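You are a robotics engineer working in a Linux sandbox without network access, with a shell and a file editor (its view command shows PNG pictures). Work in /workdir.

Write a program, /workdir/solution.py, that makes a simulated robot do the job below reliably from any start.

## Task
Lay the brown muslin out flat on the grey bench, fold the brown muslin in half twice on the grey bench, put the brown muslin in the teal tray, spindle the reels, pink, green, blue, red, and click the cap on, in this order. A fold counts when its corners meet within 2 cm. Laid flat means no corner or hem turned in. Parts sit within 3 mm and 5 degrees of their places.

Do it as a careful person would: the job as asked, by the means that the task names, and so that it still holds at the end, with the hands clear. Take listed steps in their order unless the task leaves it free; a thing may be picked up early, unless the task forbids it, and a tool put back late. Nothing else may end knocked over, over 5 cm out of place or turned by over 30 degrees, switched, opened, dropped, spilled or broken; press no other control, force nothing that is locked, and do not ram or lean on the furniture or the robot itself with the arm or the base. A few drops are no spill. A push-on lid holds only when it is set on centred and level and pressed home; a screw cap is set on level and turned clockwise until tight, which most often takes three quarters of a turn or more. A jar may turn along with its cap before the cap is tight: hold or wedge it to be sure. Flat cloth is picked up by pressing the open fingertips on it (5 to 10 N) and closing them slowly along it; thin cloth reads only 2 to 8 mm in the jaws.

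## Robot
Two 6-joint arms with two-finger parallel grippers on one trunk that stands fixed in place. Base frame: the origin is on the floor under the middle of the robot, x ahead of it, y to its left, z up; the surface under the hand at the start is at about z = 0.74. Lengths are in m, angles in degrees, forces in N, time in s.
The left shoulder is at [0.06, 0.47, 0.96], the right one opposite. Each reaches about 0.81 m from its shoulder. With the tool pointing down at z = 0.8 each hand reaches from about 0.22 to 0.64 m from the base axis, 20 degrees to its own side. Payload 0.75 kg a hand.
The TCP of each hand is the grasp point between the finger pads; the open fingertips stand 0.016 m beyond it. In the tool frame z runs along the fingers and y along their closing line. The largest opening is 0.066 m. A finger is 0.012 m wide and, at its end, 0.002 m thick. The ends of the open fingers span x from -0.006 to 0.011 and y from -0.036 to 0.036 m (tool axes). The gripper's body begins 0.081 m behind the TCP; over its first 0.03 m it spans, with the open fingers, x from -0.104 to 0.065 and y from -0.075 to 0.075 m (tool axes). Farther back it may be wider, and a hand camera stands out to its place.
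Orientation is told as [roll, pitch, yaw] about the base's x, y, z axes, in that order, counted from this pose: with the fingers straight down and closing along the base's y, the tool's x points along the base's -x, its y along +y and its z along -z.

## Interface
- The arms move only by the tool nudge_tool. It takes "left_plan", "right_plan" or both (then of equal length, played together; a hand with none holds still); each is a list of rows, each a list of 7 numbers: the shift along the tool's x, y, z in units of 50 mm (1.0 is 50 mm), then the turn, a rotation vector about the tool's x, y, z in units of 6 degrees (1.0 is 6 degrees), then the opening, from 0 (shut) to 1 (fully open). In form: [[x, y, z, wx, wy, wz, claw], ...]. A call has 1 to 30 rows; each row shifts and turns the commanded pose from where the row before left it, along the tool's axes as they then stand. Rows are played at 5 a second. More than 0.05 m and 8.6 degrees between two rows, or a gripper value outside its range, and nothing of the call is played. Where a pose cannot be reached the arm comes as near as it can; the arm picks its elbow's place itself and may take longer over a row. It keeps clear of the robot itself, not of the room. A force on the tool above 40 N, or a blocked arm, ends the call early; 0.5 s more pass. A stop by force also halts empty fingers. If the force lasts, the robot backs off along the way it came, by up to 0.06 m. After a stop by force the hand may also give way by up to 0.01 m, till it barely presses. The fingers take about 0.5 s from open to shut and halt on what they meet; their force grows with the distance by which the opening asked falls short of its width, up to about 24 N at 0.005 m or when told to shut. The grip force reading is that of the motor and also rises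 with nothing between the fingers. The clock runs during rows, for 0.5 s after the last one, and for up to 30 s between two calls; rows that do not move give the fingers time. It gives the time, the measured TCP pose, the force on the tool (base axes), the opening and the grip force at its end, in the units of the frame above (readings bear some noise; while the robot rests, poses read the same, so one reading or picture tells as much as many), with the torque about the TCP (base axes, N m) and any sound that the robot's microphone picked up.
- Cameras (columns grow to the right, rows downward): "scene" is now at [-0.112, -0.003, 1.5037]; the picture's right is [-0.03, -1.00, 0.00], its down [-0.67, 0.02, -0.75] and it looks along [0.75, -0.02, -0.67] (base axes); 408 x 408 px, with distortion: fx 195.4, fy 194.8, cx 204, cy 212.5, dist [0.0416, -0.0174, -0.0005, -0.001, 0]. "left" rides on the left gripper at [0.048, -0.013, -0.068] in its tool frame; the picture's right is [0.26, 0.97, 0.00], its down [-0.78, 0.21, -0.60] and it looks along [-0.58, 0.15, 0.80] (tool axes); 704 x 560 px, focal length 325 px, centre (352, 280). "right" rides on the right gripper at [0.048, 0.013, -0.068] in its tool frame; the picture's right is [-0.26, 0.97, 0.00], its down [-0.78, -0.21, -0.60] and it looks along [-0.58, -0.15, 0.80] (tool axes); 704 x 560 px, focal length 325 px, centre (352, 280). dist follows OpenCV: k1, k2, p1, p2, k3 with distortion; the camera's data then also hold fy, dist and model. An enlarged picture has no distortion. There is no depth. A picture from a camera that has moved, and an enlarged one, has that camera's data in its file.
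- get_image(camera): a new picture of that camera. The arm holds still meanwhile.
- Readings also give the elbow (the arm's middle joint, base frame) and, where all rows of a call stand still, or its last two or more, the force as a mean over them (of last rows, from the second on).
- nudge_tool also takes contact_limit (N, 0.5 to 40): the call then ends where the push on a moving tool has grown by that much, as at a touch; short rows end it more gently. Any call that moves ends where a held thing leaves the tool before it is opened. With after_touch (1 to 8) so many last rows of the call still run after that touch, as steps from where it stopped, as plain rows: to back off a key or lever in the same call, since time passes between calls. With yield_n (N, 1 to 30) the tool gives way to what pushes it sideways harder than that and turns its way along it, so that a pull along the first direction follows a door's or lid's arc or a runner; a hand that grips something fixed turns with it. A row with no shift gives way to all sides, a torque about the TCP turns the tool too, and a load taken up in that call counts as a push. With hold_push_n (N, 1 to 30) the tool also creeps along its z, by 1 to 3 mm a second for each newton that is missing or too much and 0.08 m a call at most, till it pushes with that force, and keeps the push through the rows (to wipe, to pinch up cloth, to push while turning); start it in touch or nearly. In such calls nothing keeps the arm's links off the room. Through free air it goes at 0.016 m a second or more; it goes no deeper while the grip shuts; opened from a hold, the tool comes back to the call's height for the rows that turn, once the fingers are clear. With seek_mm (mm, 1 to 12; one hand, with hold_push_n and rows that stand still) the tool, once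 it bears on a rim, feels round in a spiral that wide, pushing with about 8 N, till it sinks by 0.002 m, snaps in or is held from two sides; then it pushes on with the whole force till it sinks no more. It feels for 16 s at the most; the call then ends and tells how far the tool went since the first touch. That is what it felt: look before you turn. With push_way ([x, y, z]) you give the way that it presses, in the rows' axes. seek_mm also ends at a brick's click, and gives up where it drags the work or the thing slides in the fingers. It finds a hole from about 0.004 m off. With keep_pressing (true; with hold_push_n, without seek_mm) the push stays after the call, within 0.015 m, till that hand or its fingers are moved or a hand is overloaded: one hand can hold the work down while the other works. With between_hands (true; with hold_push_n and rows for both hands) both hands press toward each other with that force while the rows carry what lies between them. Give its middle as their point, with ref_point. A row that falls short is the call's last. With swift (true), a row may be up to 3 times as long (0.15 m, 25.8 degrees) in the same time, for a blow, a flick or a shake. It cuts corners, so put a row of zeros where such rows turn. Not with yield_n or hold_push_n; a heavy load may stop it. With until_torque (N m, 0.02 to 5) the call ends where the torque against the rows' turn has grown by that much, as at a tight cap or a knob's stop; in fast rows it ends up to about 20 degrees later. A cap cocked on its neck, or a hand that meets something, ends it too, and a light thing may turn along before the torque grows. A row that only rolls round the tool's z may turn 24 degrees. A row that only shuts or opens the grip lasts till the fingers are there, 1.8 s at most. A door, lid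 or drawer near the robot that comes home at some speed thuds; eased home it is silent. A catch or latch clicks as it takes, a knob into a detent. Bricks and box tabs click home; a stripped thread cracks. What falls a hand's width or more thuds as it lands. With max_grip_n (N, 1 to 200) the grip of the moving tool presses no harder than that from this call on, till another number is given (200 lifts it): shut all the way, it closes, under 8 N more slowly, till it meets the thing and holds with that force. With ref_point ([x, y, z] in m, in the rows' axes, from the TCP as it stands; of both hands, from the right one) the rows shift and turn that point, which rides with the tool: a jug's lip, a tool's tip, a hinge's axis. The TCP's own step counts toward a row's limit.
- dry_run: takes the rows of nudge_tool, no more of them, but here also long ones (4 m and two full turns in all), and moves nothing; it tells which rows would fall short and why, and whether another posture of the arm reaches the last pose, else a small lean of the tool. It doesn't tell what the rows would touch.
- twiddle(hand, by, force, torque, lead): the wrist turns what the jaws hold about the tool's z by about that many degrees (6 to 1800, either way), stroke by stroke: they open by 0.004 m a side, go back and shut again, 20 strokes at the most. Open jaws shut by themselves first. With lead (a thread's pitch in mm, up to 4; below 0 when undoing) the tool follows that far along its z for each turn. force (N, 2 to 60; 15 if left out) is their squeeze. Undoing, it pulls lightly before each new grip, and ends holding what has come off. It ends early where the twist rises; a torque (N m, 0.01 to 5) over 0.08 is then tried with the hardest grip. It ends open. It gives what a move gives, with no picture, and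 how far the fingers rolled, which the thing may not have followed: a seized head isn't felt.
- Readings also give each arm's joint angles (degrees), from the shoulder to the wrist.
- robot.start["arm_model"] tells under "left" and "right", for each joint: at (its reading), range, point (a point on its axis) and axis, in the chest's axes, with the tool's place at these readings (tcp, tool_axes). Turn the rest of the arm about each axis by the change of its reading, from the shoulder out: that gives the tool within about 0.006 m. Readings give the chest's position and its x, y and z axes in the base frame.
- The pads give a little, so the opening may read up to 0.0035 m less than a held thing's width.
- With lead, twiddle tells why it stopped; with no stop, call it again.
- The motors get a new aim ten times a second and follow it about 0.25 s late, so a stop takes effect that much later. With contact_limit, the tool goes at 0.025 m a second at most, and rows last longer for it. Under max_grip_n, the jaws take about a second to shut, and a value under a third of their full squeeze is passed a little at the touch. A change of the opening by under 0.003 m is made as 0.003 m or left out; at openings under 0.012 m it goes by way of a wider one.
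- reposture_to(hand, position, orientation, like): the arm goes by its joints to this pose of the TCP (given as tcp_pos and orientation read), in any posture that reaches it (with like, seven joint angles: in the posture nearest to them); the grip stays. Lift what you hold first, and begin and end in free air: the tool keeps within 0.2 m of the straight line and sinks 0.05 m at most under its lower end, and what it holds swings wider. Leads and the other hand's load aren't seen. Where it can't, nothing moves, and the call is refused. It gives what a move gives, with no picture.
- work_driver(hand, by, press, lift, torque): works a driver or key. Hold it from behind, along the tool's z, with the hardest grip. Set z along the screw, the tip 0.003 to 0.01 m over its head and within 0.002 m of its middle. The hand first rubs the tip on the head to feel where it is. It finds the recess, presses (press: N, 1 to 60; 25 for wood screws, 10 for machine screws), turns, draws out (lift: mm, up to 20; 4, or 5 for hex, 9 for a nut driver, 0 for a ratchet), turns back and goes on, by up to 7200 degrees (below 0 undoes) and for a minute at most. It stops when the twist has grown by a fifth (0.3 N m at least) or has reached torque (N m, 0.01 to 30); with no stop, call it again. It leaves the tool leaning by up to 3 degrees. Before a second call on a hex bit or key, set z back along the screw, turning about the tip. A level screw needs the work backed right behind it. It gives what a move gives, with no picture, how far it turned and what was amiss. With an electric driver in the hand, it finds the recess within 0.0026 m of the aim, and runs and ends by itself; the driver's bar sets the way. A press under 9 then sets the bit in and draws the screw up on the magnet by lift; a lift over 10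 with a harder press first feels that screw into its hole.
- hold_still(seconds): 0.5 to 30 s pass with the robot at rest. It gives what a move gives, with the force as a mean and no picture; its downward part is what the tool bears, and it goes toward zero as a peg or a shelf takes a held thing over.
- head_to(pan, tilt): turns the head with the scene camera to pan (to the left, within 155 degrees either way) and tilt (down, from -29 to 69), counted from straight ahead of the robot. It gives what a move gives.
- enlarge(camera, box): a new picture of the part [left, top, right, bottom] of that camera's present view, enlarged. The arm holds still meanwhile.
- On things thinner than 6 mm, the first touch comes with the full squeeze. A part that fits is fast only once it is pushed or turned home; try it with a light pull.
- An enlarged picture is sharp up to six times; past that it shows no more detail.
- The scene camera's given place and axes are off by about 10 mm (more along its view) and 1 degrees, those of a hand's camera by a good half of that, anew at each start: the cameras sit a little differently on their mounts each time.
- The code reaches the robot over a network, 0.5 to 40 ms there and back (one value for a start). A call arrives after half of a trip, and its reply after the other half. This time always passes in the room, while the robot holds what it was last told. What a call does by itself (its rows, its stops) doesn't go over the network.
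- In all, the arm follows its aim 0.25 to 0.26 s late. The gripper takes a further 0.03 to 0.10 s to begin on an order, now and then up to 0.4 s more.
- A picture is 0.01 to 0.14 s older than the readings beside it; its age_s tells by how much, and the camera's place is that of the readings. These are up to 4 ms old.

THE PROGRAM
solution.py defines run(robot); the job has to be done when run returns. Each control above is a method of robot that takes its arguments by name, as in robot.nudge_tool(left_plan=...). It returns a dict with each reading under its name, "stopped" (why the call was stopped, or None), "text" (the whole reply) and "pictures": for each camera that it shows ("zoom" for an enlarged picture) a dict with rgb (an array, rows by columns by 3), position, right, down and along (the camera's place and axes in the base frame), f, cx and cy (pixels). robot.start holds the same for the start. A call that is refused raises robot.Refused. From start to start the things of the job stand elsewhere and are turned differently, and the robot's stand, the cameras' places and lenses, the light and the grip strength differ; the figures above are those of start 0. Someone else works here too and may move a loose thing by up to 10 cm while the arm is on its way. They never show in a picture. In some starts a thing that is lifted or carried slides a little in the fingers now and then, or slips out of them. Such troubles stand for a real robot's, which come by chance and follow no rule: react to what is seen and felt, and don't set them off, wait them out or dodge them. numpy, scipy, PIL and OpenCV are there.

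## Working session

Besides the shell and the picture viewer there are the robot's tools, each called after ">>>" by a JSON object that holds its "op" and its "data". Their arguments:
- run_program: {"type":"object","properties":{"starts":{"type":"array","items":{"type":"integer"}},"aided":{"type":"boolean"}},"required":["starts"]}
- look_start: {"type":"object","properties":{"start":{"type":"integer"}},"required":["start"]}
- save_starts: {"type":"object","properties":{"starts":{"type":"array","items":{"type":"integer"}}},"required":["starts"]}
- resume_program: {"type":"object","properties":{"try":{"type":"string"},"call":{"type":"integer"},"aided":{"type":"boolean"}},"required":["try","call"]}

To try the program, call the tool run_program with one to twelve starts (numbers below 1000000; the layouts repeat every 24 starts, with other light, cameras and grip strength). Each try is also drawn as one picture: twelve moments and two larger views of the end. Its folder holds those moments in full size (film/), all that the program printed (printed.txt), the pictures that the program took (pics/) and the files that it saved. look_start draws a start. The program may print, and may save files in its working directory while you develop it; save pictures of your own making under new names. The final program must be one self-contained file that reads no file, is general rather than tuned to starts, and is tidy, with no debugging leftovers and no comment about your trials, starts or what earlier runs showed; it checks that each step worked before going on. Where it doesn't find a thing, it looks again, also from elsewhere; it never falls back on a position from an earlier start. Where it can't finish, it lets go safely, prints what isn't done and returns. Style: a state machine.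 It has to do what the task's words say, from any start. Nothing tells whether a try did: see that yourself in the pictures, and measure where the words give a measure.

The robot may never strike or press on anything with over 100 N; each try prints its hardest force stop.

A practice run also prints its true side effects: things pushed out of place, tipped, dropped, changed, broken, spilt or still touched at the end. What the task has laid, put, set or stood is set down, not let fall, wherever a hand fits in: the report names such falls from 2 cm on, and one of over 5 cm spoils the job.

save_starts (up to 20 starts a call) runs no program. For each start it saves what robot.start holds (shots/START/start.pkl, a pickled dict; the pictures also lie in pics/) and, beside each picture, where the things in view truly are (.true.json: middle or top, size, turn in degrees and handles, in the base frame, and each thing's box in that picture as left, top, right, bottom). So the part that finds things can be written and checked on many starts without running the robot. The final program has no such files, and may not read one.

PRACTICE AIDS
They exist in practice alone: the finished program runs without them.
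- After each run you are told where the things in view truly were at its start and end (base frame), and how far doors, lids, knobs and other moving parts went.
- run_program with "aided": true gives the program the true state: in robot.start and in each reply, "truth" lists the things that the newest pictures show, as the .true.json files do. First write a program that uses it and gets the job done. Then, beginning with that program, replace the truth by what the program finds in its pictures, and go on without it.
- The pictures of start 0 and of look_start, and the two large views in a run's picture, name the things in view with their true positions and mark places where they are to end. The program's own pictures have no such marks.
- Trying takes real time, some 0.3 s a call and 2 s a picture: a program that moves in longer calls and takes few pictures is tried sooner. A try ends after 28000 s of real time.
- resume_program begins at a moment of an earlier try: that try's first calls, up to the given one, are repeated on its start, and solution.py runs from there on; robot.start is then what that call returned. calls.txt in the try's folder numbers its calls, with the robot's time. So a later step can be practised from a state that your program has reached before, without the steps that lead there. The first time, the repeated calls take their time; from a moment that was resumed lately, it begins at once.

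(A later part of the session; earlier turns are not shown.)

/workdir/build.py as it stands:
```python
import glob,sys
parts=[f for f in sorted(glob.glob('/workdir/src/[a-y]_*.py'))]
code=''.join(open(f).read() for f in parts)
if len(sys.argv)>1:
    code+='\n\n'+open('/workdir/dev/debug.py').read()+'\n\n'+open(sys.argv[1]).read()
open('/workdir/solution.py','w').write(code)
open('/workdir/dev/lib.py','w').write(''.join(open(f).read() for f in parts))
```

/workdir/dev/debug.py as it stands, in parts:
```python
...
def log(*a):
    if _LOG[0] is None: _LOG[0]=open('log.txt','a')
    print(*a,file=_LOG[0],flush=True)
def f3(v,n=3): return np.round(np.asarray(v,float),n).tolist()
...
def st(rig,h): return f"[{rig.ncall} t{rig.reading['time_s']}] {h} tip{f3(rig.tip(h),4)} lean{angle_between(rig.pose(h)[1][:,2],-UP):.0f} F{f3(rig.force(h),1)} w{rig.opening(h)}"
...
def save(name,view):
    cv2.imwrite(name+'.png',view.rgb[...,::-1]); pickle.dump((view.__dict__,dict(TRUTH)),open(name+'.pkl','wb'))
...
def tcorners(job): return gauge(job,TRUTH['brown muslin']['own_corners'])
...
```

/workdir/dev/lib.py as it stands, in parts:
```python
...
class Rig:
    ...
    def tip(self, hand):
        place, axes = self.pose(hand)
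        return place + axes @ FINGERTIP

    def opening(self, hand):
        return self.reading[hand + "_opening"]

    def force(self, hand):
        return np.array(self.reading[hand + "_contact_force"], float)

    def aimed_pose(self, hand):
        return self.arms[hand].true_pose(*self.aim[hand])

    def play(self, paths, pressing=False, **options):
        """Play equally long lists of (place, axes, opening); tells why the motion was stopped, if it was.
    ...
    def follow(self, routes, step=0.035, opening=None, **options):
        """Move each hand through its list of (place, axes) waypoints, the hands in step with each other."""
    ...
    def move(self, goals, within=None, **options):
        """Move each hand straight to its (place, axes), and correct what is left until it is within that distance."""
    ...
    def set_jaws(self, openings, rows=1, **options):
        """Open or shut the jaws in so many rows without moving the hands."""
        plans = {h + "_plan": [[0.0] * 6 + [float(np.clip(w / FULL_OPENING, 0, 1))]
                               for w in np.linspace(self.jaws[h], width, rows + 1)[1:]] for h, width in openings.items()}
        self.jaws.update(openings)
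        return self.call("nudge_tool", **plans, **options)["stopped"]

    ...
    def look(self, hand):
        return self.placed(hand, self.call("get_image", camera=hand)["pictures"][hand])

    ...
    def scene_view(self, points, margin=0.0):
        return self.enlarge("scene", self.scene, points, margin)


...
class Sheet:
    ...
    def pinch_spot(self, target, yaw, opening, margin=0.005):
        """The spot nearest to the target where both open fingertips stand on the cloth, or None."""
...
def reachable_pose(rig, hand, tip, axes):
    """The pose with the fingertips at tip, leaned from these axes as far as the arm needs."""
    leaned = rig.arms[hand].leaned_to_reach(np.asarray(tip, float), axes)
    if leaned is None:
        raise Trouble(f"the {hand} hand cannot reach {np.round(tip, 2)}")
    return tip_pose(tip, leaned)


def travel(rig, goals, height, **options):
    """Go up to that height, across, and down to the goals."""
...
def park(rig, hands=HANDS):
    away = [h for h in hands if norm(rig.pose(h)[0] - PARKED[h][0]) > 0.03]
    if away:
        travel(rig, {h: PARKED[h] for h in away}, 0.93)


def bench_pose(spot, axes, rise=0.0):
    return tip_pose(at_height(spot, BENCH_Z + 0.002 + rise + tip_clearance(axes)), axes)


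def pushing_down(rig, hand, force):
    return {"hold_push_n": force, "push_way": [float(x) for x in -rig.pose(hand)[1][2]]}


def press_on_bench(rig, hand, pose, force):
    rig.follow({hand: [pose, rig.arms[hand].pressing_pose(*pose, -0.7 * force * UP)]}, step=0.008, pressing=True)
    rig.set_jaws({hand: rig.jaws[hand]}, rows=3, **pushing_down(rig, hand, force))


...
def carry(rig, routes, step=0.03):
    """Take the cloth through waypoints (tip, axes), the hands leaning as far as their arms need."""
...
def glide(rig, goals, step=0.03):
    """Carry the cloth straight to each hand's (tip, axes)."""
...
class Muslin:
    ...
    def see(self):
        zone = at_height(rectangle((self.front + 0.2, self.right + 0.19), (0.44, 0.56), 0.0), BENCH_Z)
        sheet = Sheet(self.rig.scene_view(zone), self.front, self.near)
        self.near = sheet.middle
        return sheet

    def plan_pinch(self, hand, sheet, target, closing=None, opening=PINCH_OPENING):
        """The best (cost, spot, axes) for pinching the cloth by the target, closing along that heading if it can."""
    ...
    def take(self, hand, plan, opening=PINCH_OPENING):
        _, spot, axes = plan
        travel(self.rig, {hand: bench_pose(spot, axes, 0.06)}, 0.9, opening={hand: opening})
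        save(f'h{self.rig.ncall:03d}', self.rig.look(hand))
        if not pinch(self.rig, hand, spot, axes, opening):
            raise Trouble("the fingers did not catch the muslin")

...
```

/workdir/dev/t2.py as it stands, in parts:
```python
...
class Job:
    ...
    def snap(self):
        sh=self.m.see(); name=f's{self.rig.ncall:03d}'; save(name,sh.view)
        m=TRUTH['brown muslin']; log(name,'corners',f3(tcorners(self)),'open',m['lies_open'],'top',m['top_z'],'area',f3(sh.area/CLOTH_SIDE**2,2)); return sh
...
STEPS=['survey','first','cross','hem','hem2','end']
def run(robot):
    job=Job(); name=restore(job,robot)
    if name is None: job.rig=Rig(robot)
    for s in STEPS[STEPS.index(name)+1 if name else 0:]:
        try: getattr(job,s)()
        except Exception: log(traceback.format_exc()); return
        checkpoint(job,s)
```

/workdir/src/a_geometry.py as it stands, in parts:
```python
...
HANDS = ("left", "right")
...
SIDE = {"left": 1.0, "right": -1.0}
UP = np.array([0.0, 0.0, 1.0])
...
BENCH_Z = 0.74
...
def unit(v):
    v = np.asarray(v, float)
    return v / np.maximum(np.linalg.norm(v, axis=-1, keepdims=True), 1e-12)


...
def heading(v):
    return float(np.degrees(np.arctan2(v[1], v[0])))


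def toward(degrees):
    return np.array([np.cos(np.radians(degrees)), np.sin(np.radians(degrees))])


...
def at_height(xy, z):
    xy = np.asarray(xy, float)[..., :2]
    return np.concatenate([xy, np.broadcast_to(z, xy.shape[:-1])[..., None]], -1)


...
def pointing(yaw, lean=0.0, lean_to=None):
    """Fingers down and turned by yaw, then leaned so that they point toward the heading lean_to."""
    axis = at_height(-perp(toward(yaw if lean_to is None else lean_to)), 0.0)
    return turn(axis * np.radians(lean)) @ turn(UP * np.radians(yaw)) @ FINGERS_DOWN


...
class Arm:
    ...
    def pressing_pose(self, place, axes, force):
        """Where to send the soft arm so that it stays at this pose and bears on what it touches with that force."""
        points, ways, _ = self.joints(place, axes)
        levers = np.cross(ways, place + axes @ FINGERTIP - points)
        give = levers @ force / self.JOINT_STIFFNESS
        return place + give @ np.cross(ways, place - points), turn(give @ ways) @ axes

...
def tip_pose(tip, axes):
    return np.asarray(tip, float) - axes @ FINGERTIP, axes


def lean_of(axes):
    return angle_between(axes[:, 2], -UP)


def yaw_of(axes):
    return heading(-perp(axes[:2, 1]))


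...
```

View /workdir/view/a.png

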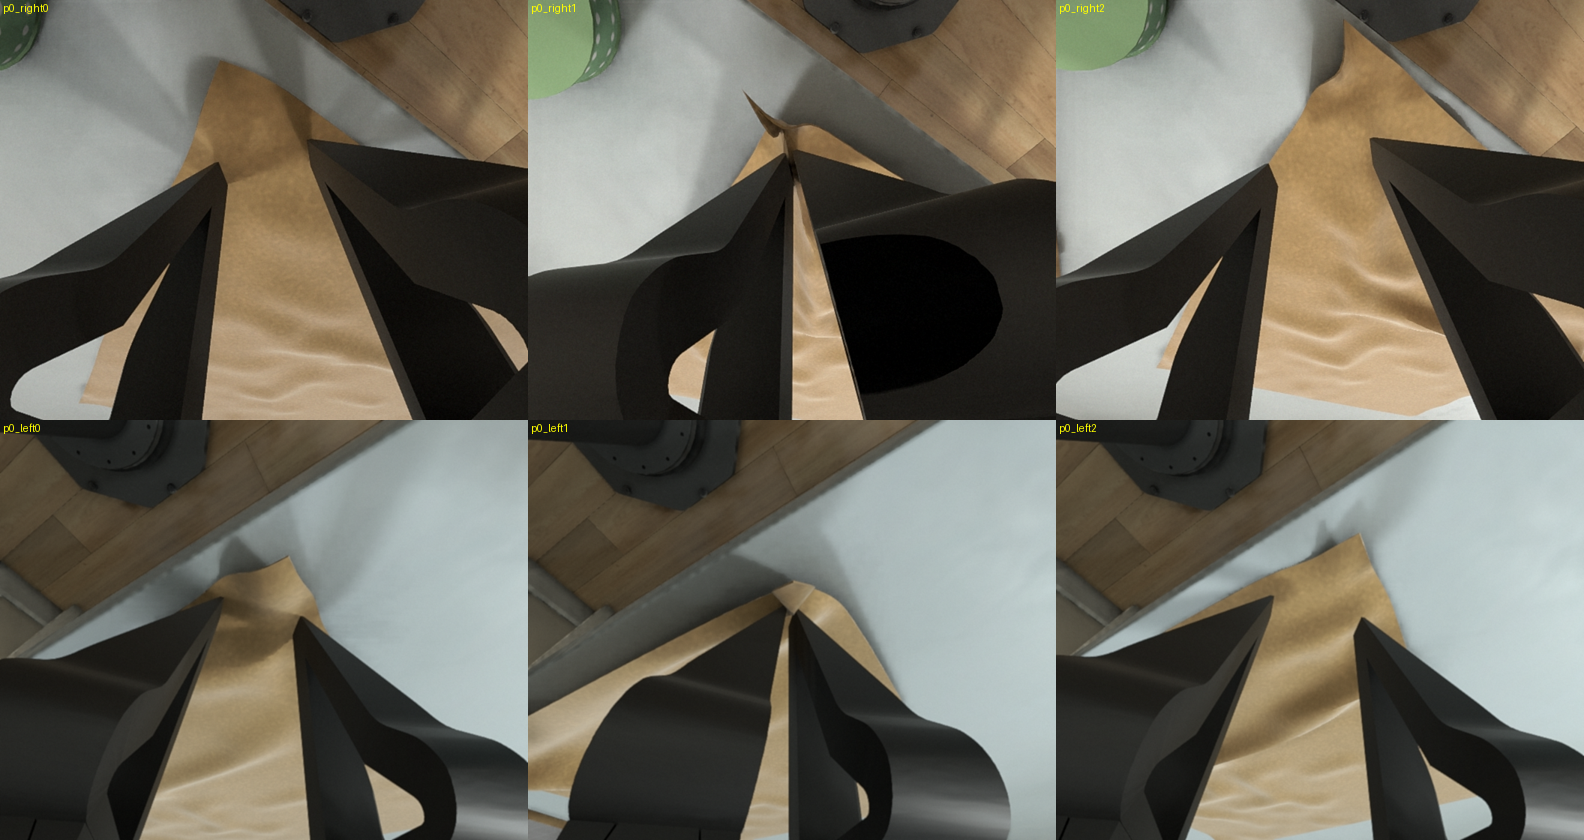

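```bash
cd /workdir && python - <<'E'
s=open('dev/t2.py').read()
head=s[:s.index("STEPS=")]
open('dev/job0.py','w').write(head)
open('dev/run0.py','w').write(s[s.index("def run(robot):"):])
E
cat > dev/t4.body <<'E'
    def shot(self,tag):
        rig=self.rig
        save(f'{tag}',rig.scene_view(np.array([[0.3,-0.15,0.95],[0.3,0.3,0.95],[0.68,0.1,0.8],[0.28,0.1,0.74]])))
        log(tag,f3(tcorners(self)),[rig.opening(h) for h in HANDS],[f3(rig.force(h),1) for h in HANDS])
    def fold(self,tag,ends,way,final,L=0.16):
        rig=self.rig; m=self.m; sh=m.see()
        line=unit(ends['left']-ends['right'])
        plans={h:m.plan_pinch(h,sh,ends[h],heading(way)) for h in HANDS}
        for h in HANDS:
            log(h,'target',f3(ends[h]),'spot',f3(plans[h][1]),'yaw',round(yaw_of(plans[h][2])),'lean',round(lean_of(plans[h][2])))
        for h in ('right','left'): m.take(h,plans[h])
        for h in HANDS: save(f'{tag}_h_{h}',rig.look(h))
        self.shot(tag+'_a')
        P={h:plans[h][1] for h in HANDS}; R={h:plans[h][2] for h in HANDS}
        glide(rig,{h:(at_height(P[h],BENCH_Z+L+0.03),R[h]) for h in HANDS},step=0.02)
        self.shot(tag+'_b')
        mid=(P['left']+P['right'])/2
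        shape=((1.25,1.1),(1.12,0.98),(0.95,0.85),(0.75,0.68),(0.5,0.46),(0.3,0.27),(0.12,0.12),(0,0.06))
        routes={h:[(at_height(final+P[h]-mid-b*L*way,BENCH_Z+u*L),R[h]) for b,u in shape] for h in HANDS}
        glide(rig,{h:routes[h][0] for h in HANDS},step=0.02)
        self.shot(tag+'_c')
        carry(rig,{h:routes[h][1:] for h in HANDS},step=0.018)
        self.shot(tag+'_d')
        rig.set_jaws({h:0.025 for h in HANDS},rows=2)
        rig.follow({h:[reachable_pose(rig,h,rig.tip(h)+[0,0,0.05],R[h])] for h in HANDS},step=0.015)
        for h in HANDS: save(f'{tag}_r_{h}',rig.look(h))
        park(rig); self.snap()
    def fold1(self):
        self.snap(); C=tcorners(self)[:,:2]
        self.fold('f1',{'right':(C[0]+C[1])/2,'left':(C[2]+C[3])/2},toward(0),np.array([self.front+0.21,self.yr+0.18]))
    def fold2(self):
        sh=self.m.see(); C=tcorners(self)[:,:2]; y=C[:,1].mean(); xs=sh.edge[np.abs(sh.edge[:,1]-y)<0.003][:,0]
        self.fold('f2',{'right':np.array([xs.min(),y]),'left':np.array([xs.max(),y])},toward(-90),np.array([self.front+0.13,self.yr+0.04]))
STEPS=['survey','first','cross','hem','hem2','end','fold1','fold2']
E
cat dev/job0.py dev/t4.body dev/run0.py > dev/t4.py && python build.py dev/t4.py
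```

```text
(no output)
```

>>> {"op": "resume_program", "data": {"try": "014_start14", "call": 136, "aided": true}}

```text
start 14: the program ran to its end; ended at 253 s after 18 calls; force stops 0; side effects: ck tray was pushed out of place; ck muslin is still touched; picture: runs/016_start14/film.png
truly, at the start (base frame, m): brown muslin middle [0.536, 0.073, 0.763], its own corners [[0.502, 0.062, 0.741], [0.557, -0.037, 0.756], [0.5, 0.121, 0.789], [0.489, 0.205, 0.746]], 18% lying open; grey bench top [0.68, 0.035, 0.74], turned -90.0 degrees; tray top [0.434, 0.324, 0.745], turned -90.0 degrees; pink lace reel middle [0.422, -0.282, 0.76], turned -176.0 degrees; green lace reel middle [0.311, -0.159, 0.756], turned -144.0 degrees; blue lace reel middle [0.392, -0.385, 0.756], turned -86.0 degrees; red lace reel middle [0.314, -0.298, 0.758], turned -81.0 degrees; wooden end cap middle [0.47, -0.183, 0.757], turned -60.0 degrees; small project board middle [0.47, -0.27, 0.744], turned -90.0 degrees; reel spindle middle [0.56, -0.245, 0.805], turned -90.0 degrees; teal tray middle [0.434, 0.324, 0.755], turned -90.0 degrees
truly, at the end (base frame, m): brown muslin middle [0.462, 0.074, 0.743], its own corners [[0.316, -0.108, 0.741], [0.626, -0.099, 0.741], [0.619, 0.258, 0.741], [0.286, 0.24, 0.75]], 91% lying open; grey bench top [0.68, 0.035, 0.74], turned -90.0 degrees; tray top [0.418, 0.573, 0.745], turned -89.0 degrees; pink lace reel middle [0.422, -0.282, 0.76], turned -176.0 degrees; green lace reel middle [0.311, -0.159, 0.756], turned -144.0 degrees; blue lace reel middle [0.392, -0.385, 0.756], turned -86.0 degrees; red lace reel middle [0.314, -0.298, 0.758], turned -81.0 degrees; wooden end cap middle [0.47, -0.183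, 0.757], turned -60.0 degrees; reel spindle middle [0.56, -0.245, 0.805], turned -90.0 degrees; small project board middle [0.47, -0.27, 0.744], turned -90.0 degrees; teal tray middle [0.418, 0.573, 0.755], turned -89.0 degrees; yellow t-shirt middle [0.643, 0.549, 0.772], its own corners (two of the hem, then the upper outer ends) [[0.564, 0.545, 0.741], [0.636, 0.553, 0.741], [0.692, 0.451, 0.741], [0.588, 0.626, 0.741]], the middle of its top edge [0.727, 0.527, 0.745], 20% lying open
```

```bash
cd /workdir; cat runs/016_start14/log.txt; cat runs/016_start14/calls.txt | tail -20 | cut -c1-200; ./m 3 420 runs/016_start14/h1*.png runs/016_start14/s136.png
```

```text
restore /workdir/runs/015_start14/ck_0136_end.pkl 0.0002
s137 corners [[0.302, -0.092, 0.741], [0.651, -0.092, 0.741], [0.637, 0.265, 0.741], [0.292, 0.254, 0.752]] open 0.96 top 0.752 area 0.99
left target [0.464, 0.26] spot [0.464, 0.246] yaw -87 lean 0
right target [0.476, -0.092] spot [0.476, -0.082] yaw 87 lean 0
  pressed [0.4761, -0.0819] [143 t231.3] right tip[0.4766, -0.0826, 0.7428] lean0 F[4.8, 3.7, 8.9] w0.0315
  shut [145 t233.9] right tip[0.4743, -0.0852, 0.7432] lean1 F[-3.7, -2.4, 6.4] w0.009
  lifted [146 t235.2] right tip[0.471, -0.0871, 0.749] lean2 F[3.0, 3.1, -1.6] w0.0016
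  pressed [0.4645, 0.2455] [151 t243.4] left tip[0.464, 0.2459, 0.7438] lean0 F[2.4, -1.4, 7.6] w0.0319
  shut [153 t251.3] left tip[0.4629, 0.2468, 0.7439] lean0 F[0.5, 0.4, 9.7] w0.0
  lifted [154 t252.7] left tip[0.4582, 0.2492, 0.7525] lean2 F[0.7, -0.2, -1.9] w0.0
Traceback (most recent call last):
  File "solution.py", line 1298, in run
    try: getattr(job,s)()
         ~~~~~~~~~~~~~~^^
  File "solution.py", line 1289, in fold1
    self.fold('f1',{'right':(C[0]+C[1])/2,'left':(C[2]+C[3])/2},toward(0),np.array([self.front+0.21,self.yr+0.18]))
    ~~~~~~~~~^^^^^^^^^^^^^^^^^^^^^^^^^^^^^^^^^^^^^^^^^^^^^^^^^^^^^^^^^^^^^^^^^^^^^^^^^^^^^^^^^^^^^^^^^^^^^^^^^^^^^^
  File "solution.py", line 1270, in fold
    for h in ('right','left'): m.take(h,plans[h])
                               ~~~~~~^^^^^^^^^^^^
  File "solution.py", line 1054, in take
    raise Trouble("the fingers did not catch the muslin")
<run_path>.Trouble: the fingers did not catch the muslin

135 222.7 s nudge_tool
136 222.7 s enlarge
137 222.7 s enlarge
138 222.8 s enlarge
139 227.5 s nudge_tool
140 227.5 s get_image
141 228.7 s nudge_tool
142 230.2 s nudge_tool
143 231.3 s nudge_tool
144 233.2 s nudge_tool
145 233.9 s nudge_tool
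146 235.2 s nudge_tool
147 239.8 s nudge_tool
148 239.8 s get_image
149 240.9 s nudge_tool
150 242.3 s nudge_tool
151 243.4 s nudge_tool
152 245.8 s nudge_tool
153 251.3 s nudge_tool
154 252.7 s nudge_toolTraceback (most recent call last):
  File "/workdir/dev/mont.py", line 5, in <module>
    ims=[Image.open(f).convert('RGB') for f in fs]
         ~~~~~~~~~~^^^
    fp = builtins.open(filename, "rb")
FileNotFoundError: [Errno 2] No such file or directory: 'runs/016_start14/s136.png'
```

View /workdir/view/a.png

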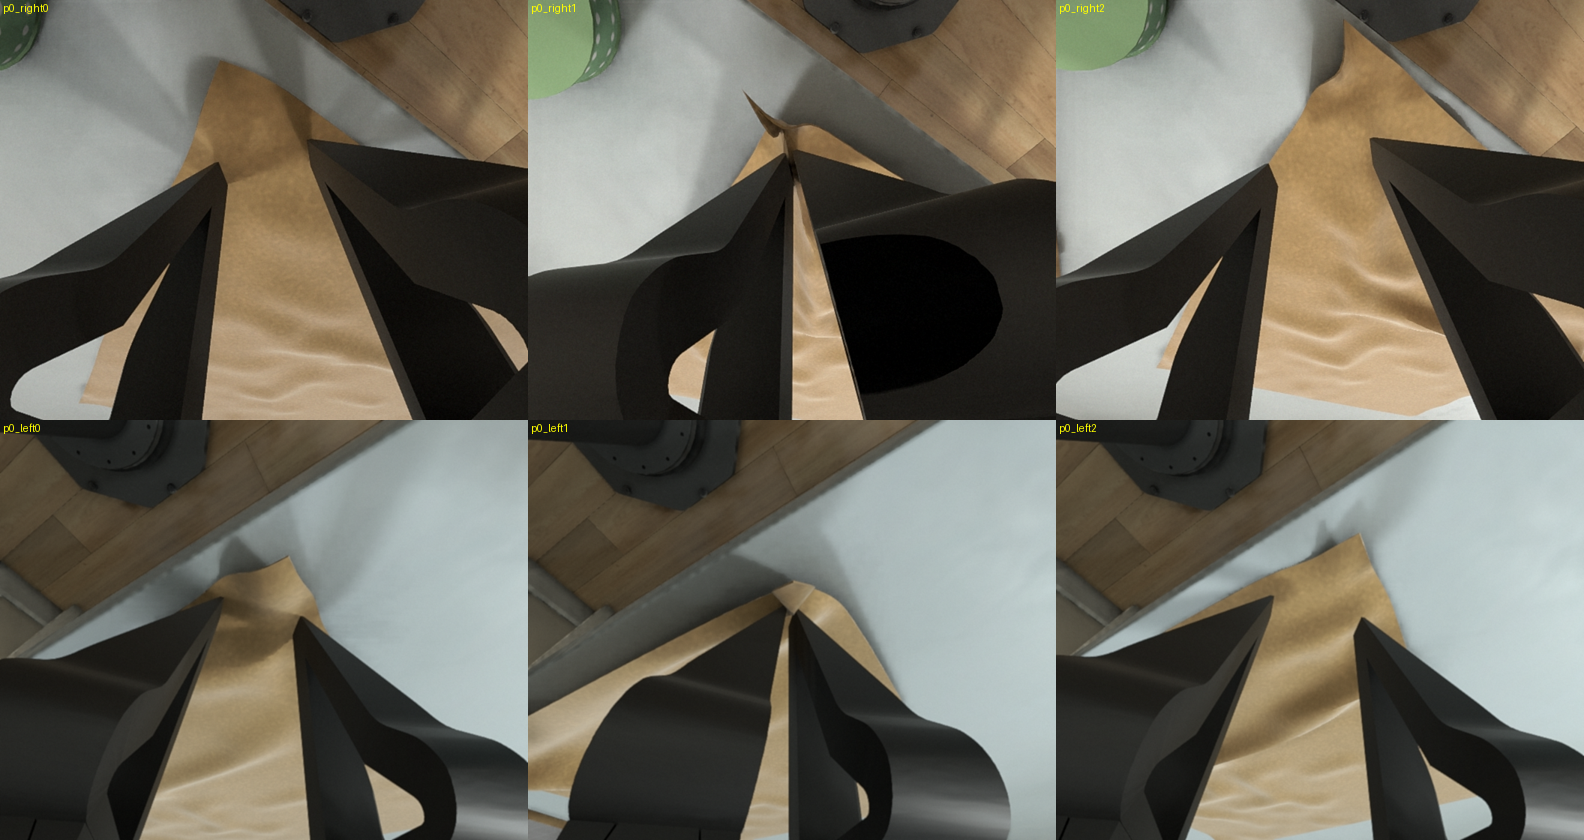

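```bash
cd /workdir && ls runs/016_start14 runs/016_start14/film; ./m 2 520 runs/016_start14/h1*.png runs/016_start14/s137.png $(ls runs/016_start14/film/* | tail -1); grep -h "shut\|pressed\|lifted" runs/014_*/log.txt | awk '{print $1,$(NF)}' | tr '\n' ' ' | cut -c1-3000; cat runs/015_start14/log.txt | cut -c1-220
```

```text
runs/016_start14:
calls.txt
film
film.png
h139.pkl
h139.png
h147.pkl
h147.png
log.txt
pics
printed.txt
s137.pkl
s137.png
solution.py

runs/016_start14/film:
00_223s.png
01_223s.png
02_235s.png
03_235s.png
04_235s.png
05_235s.png
06_251s.png
07_251s.png
08_251s.png
09_251s.png
10_253s.png
11_253s.png
pressed w0.032 shut w0.0086 lifted w0.0023 pressed w0.032 shut w0.002 lifted w0.002 pressed w0.032 shut w0.0016 lifted w0.0016 pressed w0.032 shut w0.002 lifted w0.002 pressed w0.0316 shut w0.0016 lifted w0.0016 pressed w0.032 shut w0.002 lifted w0.002 pressed w0.0322 shut w0.0 lifted w0.0 pressed w0.0318 shut w0.0016 lifted w0.0016 pressed w0.0316 shut w0.0018 lifted w0.0018 pressed w0.0319 shut w0.0 lifted w0.0 pressed w0.0321 shut w0.0019 lifted w0.0019 pressed w0.0317 shut w0.0016 lifted w0.0016 pressed w0.032 shut w0.0 lifted w0.0 pressed w0.0319 shut w0.0018 lifted w0.0018 
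restore /workdir/runs/014_start14/ck_0135_hem2.pkl 0.0002
s136 corners [[0.302, -0.092, 0.741], [0.651, -0.092, 0.741], [0.637, 0.265, 0.741], [0.292, 0.254, 0.752]] open 0.96 top 0.752 area 0.99
== checkpoint 136 end 222.7
0 (0.032, 45, 0.005, 7) [147 t232.6] right tip[0.3181, -0.0654, 0.7441] lean0 F[-0.9, -1.5, 7.7] w0.0315 [147 t232.6] left tip[0.3141, 0.23, 0.7436] lean0 F[0.0, 0.6, 11.6] w0.0319
   -> [0.002, 0.003] 8.6 [[-0.004, 0.001, 0.033], [-0.001, -0.01, 0.033]]
   released [[-0.017, 0.009, 0.007], [0.005, 0.009, 0.0]]
1 (0.022, 45, 0.005, 7) [165 t252.9] right tip[0.3065, -0.0604, 0.7441] lean0 F[0.9, 1.1, 7.0] w0.0221 [165 t252.9] left tip[0.3158, 0.2438, 0.7441] lean0 F[-0.1, 0.1, 2.4] w0.0223
   -> [0.0021, 0.0] 8.5 [[0.001, 0.0, 0.022], [-0.021, -0.006, -0.012]]
   released [[0.005, 0.003, 0.011], [-0.021, -0.006, -0.012]]
2 (0.022, 0, 0.005, 7) [183 t272.5] right tip[0.3006, -0.0582, 0.744] lean0 F[0.4, -0.5, 9.0] w0.0221 [183 t272.5] left tip[0.2766, 0.2399, 0.7438] lean0 F[0.2, -0.2, 4.8] w0.022
   -> [0.0018, 0.0016] 8.5 [[-0.016, 0.011, 0.009], [0.004, -0.008, 0.021]]
   released [[-0.018, 0.003, -0.017], [0.0, -0.004, 0.0]]
3 (0.015, 0, 0.005, 7) [201 t292.8] right tip[0.267, -0.0644, 0.7298] lean0 F[-1.1, -0.2, 2.6] w0.0147 [201 t292.8] left tip[0.277, 0.2345, 0.7442] lean0 F[-0.1, -0.1, 3.0] w0.0145
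   -> [0.0, 0.0] 8.2 [[0.008, -0.001, -0.022], [0.004, 0.005, 0.0]]
   released [[0.005, 0.005, -0.044], [0.003, 0.005, 0.0]]
4 (0.032, -45, 0.005, 7) [220 t315.0] right tip[0.2745, -0.0591, 0.7442] lean0 F[-1.5, -1.5, 5.5] w0.0321 [220 t315.0] left tip[0.2795, 0.2322, 0.7434] lean1 F[-1.0, 0.3, 9.9] w0.032
   STOP 223 stopped in row 5 (left hand): the held thing left the tool; the commanded pose is now the measured one
   -> [0.0, 0.0] 5.5 [[0.001, -0.001, -0.024], [0.001, -0.006, -0.011]]
   released [[-0.002, -0.001, -0.022], [0.001, -0.006, -0.014]]
5 (0.032, 0, 0.005, 4) [238 t333.6] right tip[0.269, -0.0622, 0.7345] lean0 F[-1.6, -2.1, 2.6] w0.032 [238 t333.6] left tip[0.2897, 0.2342, 0.7439] lean0 F[1.5, 0.0, 3.0] w0.032
   -> [0.0, 0.0021] 9.9 [[0.016, 0.011, -0.006], [-0.022, -0.011, 0.02]]
   released [[0.006, 0.019, -0.037], [-0.01, 0.011, -0.015]]
6 (0.022, -45, 0.005, 4) [260 t359.4] right tip[0.279, -0.0538, 0.7441] lean0 F[-0.5, 0.8, 5.3] w0.0221 [260 t359.4] left tip[0.2721, 0.2477, 0.7436] lean0 F[-1.4, 1.6, 9.8] w0.0217
   -> [0.0, 0.0] 8.3 [[0.001, -0.01, -0.013], [0.01, -0.001, -0.022]]
   released [[0.002, -0.009, -0.012], [0.01, -0.001, -0.022]]
7 (0.03, -45, None, 7) [282 t385.1] right tip[0.2898, -0.0519, 0.7439] lean1 F[-0.7, -0.9, 6.5] w0.0297 [282 t385.1] left tip[0.2889, 0.2547, 0.7438] lean0 F[-1.8, 1.1, 11.4] w0.0297
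   -> [0.0, 0.0018] 4.7 [[-0.005, 0.02, -0.016], [-0.008, -0.001, 0.031]]
   released [[-0.0, 0.015, -0.015], [-0.003, 0.008, -0.013]]
8 (0.03, 0, None, 7) [302 t404.5] right tip[0.293, -0.0392, 0.7439] lean0 F[-1.1, -1.7, 7.6] w0.0301 [302 t404.5] left tip[0.2872, 0.2624, 0.744] lean0 F[0.7, -2.3, 8.0] w0.0301
   -> [0.002, 0.0019] 8.5 [[-0.004, -0.01, 0.033], [-0.005, 0.004, 0.033]]
   released [[0.007, -0.015, -0.006], [0.002, -0.006, -0.025]]
== checkpoint 313 tests 419.3
```

View /workdir/view/a.png

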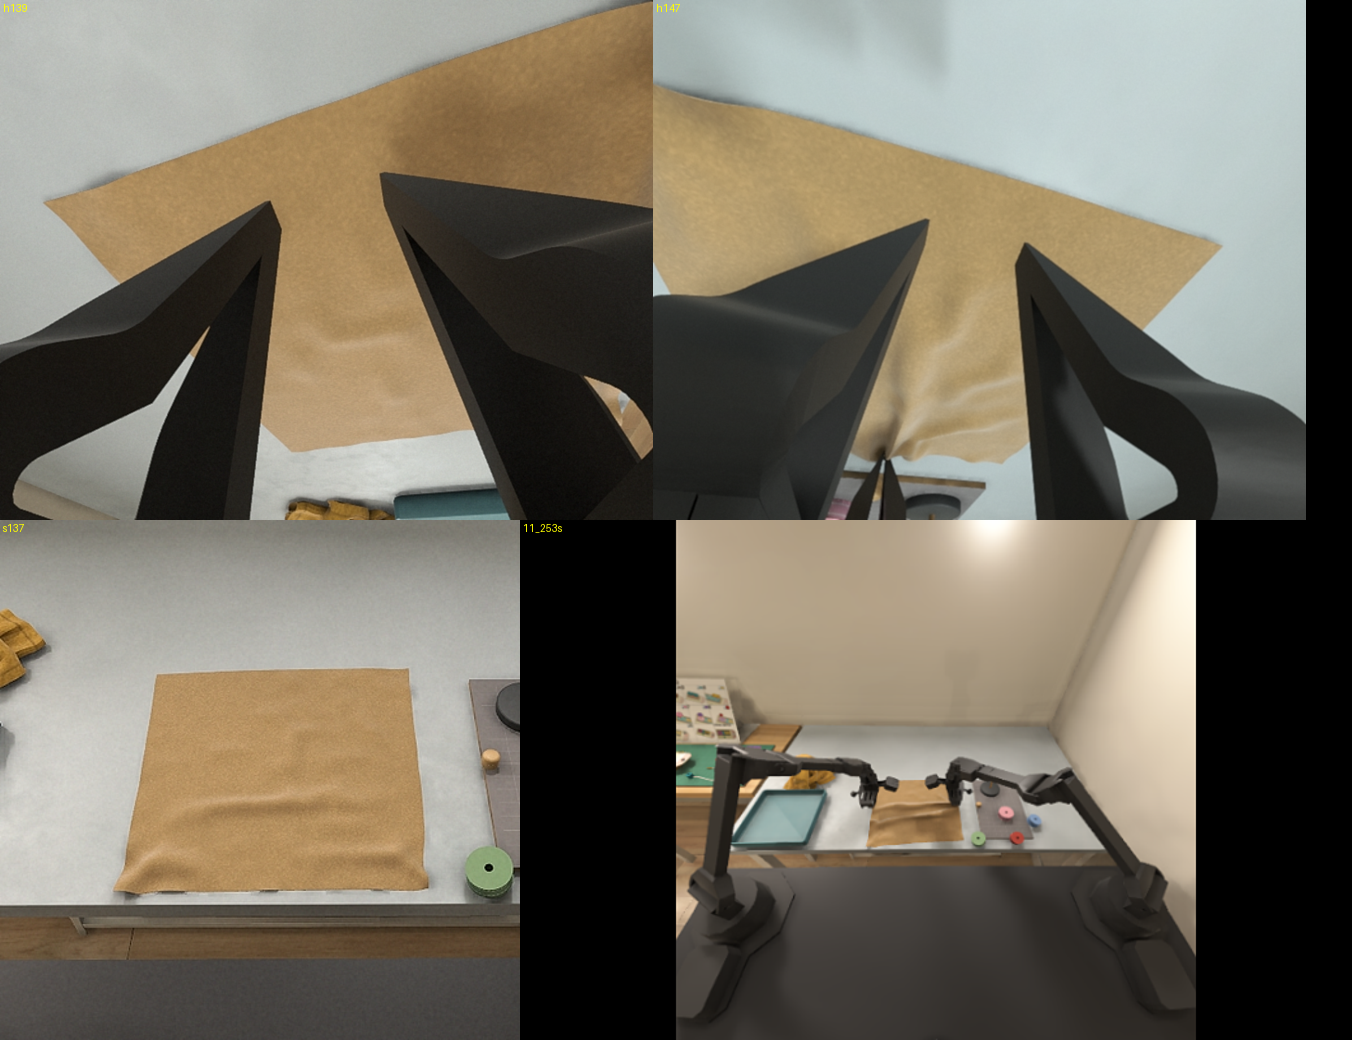

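```bash
cd /workdir && cat > dev/t4.body <<'E'
    def tests(self):
        rig=self.rig
        V=[('left',0.032,'old',0),('left',0.032,'one',0.012),('left',0.048,'one',0),('right',0.048,'one',0),('left',0.048,'old',-0.012),('right',0.032,'one',0.012),('left',0.06,'one',0.02),('right',0.048,'fast',-0.02),('left',0.032,'fast',-0.03),('right',0.032,'fast',-0.04)]
        for k,(h,w,how,dx) in enumerate(V):
            sh=self.m.see(); C=tcorners(self); tgt=((C[0]+C[1])/2 if h=='right' else (C[2]+C[3])/2)[:2]+[dx,0]
            R=pointing(-SIDE[h]*88); spot=sh.pinch_spot(tgt,yaw_of(R),w,0.006); P=bench_pose(spot,R)
            travel(rig,{h:bench_pose(spot,R,0.03)},0.8,opening={h:w})
            rig.move({h:bench_pose(spot,R,0.015)},within=0.002)
            press_on_bench(rig,h,P,7.0); log(k,V[k],st(rig,h))
            def say(): log('     ',st(rig,h),'grip',rig.reading[h+'_grip_force'],'|',rig.reading['text'].split('time_s')[0][:420].replace('\n',' '))
            if how=='old':
                rig.set_jaws({h:0.007},rows=3,**pushing_down(rig,h,7.0)); say(); save(f'p{k}_a',rig.look(h))
                rig.set_jaws({h:0.0}); say()
            elif how=='one':
                rig.set_jaws({h:0.0},rows=8,**pushing_down(rig,h,7.0)); say(); save(f'p{k}_a',rig.look(h))
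            else:
                rig.play({h:[(*rig.aimed_pose(h),x) for x in np.r_[np.linspace(w,0,6)[1:],0,0]]},pressing=True); say(); save(f'p{k}_a',rig.look(h))
            rig.follow({h:[P,bench_pose(spot,R,0.03)]},step=0.012); say()
            save(f'p{k}_b',rig.look(h))
            rig.follow({h:[P,rig.arms[h].pressing_pose(*P,-2*UP)]},step=0.01,pressing=True)
            rig.set_jaws({h:w+0.004},rows=2)
            rig.follow({h:[P,bench_pose(spot,R,0.03)]},step=0.012)
            rig.move({h:tip_pose([0.42,spot[1]+SIDE[h]*0.1,0.89],R)})
        self.snap()
STEPS=['survey','first','cross','hem','hem2','end','tests']
E
cat dev/job0.py dev/t4.body dev/run0.py > dev/t4.py && python build.py dev/t4.py
```

```text
(no output)
```

>>> {"op": "resume_program", "data": {"try": "014_start14", "call": 136, "aided": true}}

```text
start 14: the program ran to its end; ended at 401 s after 142 calls; force stops 0; side effects: ck tray was pushed out of place; picture: runs/017_start14/film.png
truly, at the start (base frame, m): brown muslin middle [0.536, 0.073, 0.763], its own corners [[0.502, 0.062, 0.741], [0.557, -0.037, 0.756], [0.5, 0.121, 0.789], [0.489, 0.205, 0.746]], 18% lying open; grey bench top [0.68, 0.035, 0.74], turned -90.0 degrees; tray top [0.434, 0.324, 0.745], turned -90.0 degrees; pink lace reel middle [0.422, -0.282, 0.76], turned -176.0 degrees; green lace reel middle [0.311, -0.159, 0.756], turned -144.0 degrees; blue lace reel middle [0.392, -0.385, 0.756], turned -86.0 degrees; red lace reel middle [0.314, -0.298, 0.758], turned -81.0 degrees; wooden end cap middle [0.47, -0.183, 0.757], turned -60.0 degrees; small project board middle [0.47, -0.27, 0.744], turned -90.0 degrees; reel spindle middle [0.56, -0.245, 0.805], turned -90.0 degrees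; teal tray middle [0.434, 0.324, 0.755], turned -90.0 degrees
truly, at the end (base frame, m): brown muslin middle [0.469, 0.068, 0.744], its own corners [[0.343, -0.118, 0.741], [0.619, -0.095, 0.741], [0.588, 0.259, 0.741], [0.328, 0.235, 0.741]], 77% lying open; grey bench top [0.68, 0.035, 0.74], turned -90.0 degrees; tray top [0.418, 0.573, 0.745], turned -89.0 degrees; pink lace reel middle [0.422, -0.282, 0.76], turned -176.0 degrees; green lace reel middle [0.311, -0.159, 0.756], turned -144.0 degrees; blue lace reel middle [0.392, -0.385, 0.756], turned -86.0 degrees; red lace reel middle [0.314, -0.298, 0.758], turned -81.0 degrees; wooden end cap middle [0.47, -0.183, 0.757], turned -60.0 degrees; small project board middle [0.47, -0.27, 0.744], turned -90.0 degrees; reel spindle middle [0.56, -0.245, 0.805], turned -90.0 degrees; teal tray middle [0.418, 0.573, 0.755], turned -89.0 degrees; yellow t-shirt middle [0.643, 0.549, 0.772], its own corners (two of the hem, then the upper outer ends) [[0.564, 0.545, 0.741], [0.636, 0.553, 0.741], [0.692, 0.451, 0.741], [0.588, 0.626, 0.741]], the middle of its top edge [0.727, 0.527, 0.745], 20% lying open
```

```bash
cd /workdir; cat runs/017_start14/log.txt | cut -c1-420; ./m 5 300 runs/017_start14/p[0-4]_a.png runs/017_start14/p[0-4]_b.png runs/017_start14/p[5-9]_a.png runs/017_start14/p[5-9]_b.png
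```

```text
restore /workdir/runs/015_start14/ck_0136_end.pkl 0.0002
0 ('left', 0.032, 'old', 0) [141 t230.1] left tip[0.4692, 0.2435, 0.7439] lean0 F[-2.5, 0.9, 10.3] w0.0318
      [142 t232.1] left tip[0.4687, 0.2439, 0.7439] lean0 F[-3.0, 1.1, 9.8] w0.0099 grip 17.2 | 
      [144 t232.9] left tip[0.4688, 0.2438, 0.7439] lean0 F[-0.8, 0.2, 8.5] w0.0087 grip 25.5 | 
      [145 t234.4] left tip[0.4644, 0.2464, 0.7607] lean1 F[0.2, -0.1, -3.1] w0.0085 grip 25.3 | 
1 ('left', 0.032, 'one', 0.012) [155 t245.4] left tip[0.4669, 0.2465, 0.7441] lean0 F[-0.6, 0.9, 8.0] w0.0323
      [156 t248.8] left tip[0.4669, 0.2456, 0.7439] lean0 F[-1.8, 1.3, 7.0] w0.0097 grip 20.8 | 
      [158 t250.3] left tip[0.4648, 0.2471, 0.7638] lean1 F[1.8, -0.5, -2.2] w0.0021 grip 28.9 | 
2 ('left', 0.048, 'one', 0) [168 t261.1] left tip[0.4535, 0.2434, 0.7446] lean0 F[-1.4, 0.5, 8.5] w0.0481
   STOP 169 stopped in row 7 (left hand): the held thing left the tool; the commanded pose is now the measured one
      [169 t264.5] left tip[0.4529, 0.2425, 0.7445] lean0 F[-1.9, 1.4, 4.4] w0.006 grip 0.1 | 
      [171 t266.1] left tip[0.4521, 0.2433, 0.7719] lean0 F[0.3, -0.1, -3.5] w0.0018 grip 29.2 | 
3 ('right', 0.048, 'one', 0) [182 t280.2] right tip[0.4766, -0.0687, 0.7429] lean1 F[-3.6, -1.9, 7.7] w0.0475
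      [183 t284.7] right tip[0.4754, -0.0691, 0.7428] lean1 F[0.9, 0.9, 7.6] w0.0019 grip 27.2 | 
      [185 t286.3] right tip[0.4713, -0.0731, 0.7566] lean3 F[1.1, 1.4, -1.9] w0.0019 grip 28.1 | 
4 ('left', 0.048, 'old', -0.012) [195 t297.1] left tip[0.4553, 0.2418, 0.7444] lean1 F[0.2, -0.7, 10.5] w0.0477
      [196 t300.1] left tip[0.4539, 0.2431, 0.7447] lean1 F[-1.1, 0.0, 8.5] w0.0066 grip 0.1 | 
      [198 t301.1] left tip[0.4537, 0.243, 0.7447] lean1 F[-0.4, -0.1, 7.4] w0.0019 grip 24.7 | 
      [199 t302.6] left tip[0.4504, 0.2447, 0.7673] lean0 F[2.0, -0.2, -2.4] w0.0019 grip 24.1 | 
5 ('right', 0.032, 'one', 0.012) [209 t313.8] right tip[0.4924, -0.0675, 0.7425] lean0 F[2.0, 2.6, 9.5] w0.0319
      [210 t317.1] right tip[0.4918, -0.0676, 0.7429] lean0 F[-0.1, -1.1, 8.6] w0.0023 grip 29.5 | 
      [212 t318.7] right tip[0.4886, -0.0707, 0.7564] lean1 F[4.3, 4.2, -2.4] w0.0023 grip 28.9 | 
6 ('left', 0.06, 'one', 0.02) [226 t332.2] left tip[0.4884, 0.2346, 0.7439] lean1 F[-2.6, 2.2, 11.2] w0.0601
      [227 t335.7] left tip[0.4876, 0.2331, 0.7439] lean1 F[-2.2, -0.5, 8.5] w0.0081 grip 17.7 | 
      [229 t337.3] left tip[0.4837, 0.2357, 0.7616] lean1 F[1.3, -1.1, -2.6] w0.0079 grip 17.0 | 
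7 ('right', 0.048, 'fast', -0.02) [239 t348.3] right tip[0.4696, -0.0766, 0.7429] lean0 F[0.7, 1.4, 9.9] w0.0483
      [240 t360.2] right tip[0.4695, -0.0768, 0.7429] lean0 F[3.3, 2.8, 8.0] w0.0026 grip 13.4 | 
      [242 t361.8] right tip[0.4649, -0.0811, 0.7566] lean1 F[2.3, 2.9, -2.3] w0.0025 grip 12.6 | 
8 ('left', 0.032, 'fast', -0.03) [252 t372.6] left tip[0.4296, 0.2243, 0.7439] lean0 F[-1.3, 1.8, 6.9] w0.032
      [253 t375.3] left tip[0.4284, 0.2243, 0.7441] lean0 F[-2.6, 2.0, 3.9] w0.0 grip 23.0 | 
   STOP 255 stopped in row 5 (left hand): the held thing left the tool; the commanded pose is now the measured one
      [255 t377.3] left tip[0.4267, 0.226, 0.7646] lean1 F[0.1, -0.1, -0.6] w0.0 grip 23.0 | 
9 ('right', 0.032, 'fast', -0.04) [269 t391.2] right tip[0.4354, -0.085, 0.7432] lean0 F[-2.5, -3.2, 10.9] w0.0315
      [270 t394.1] right tip[0.4361, -0.0836, 0.7431] lean1 F[-1.1, -2.1, 12.1] w0.0016 grip 24.7 | 
      [272 t395.7] right tip[0.4329, -0.0867, 0.7576] lean0 F[3.2, 3.1, -2.3] w0.0016 grip 25.3 | 
s278 corners [[0.345, -0.117, 0.741], [0.621, -0.094, 0.741], [0.589, 0.26, 0.741], [0.329, 0.236, 0.741]] open 0.77 top 0.769 area 0.78
== checkpoint 278 tests 400.9
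```

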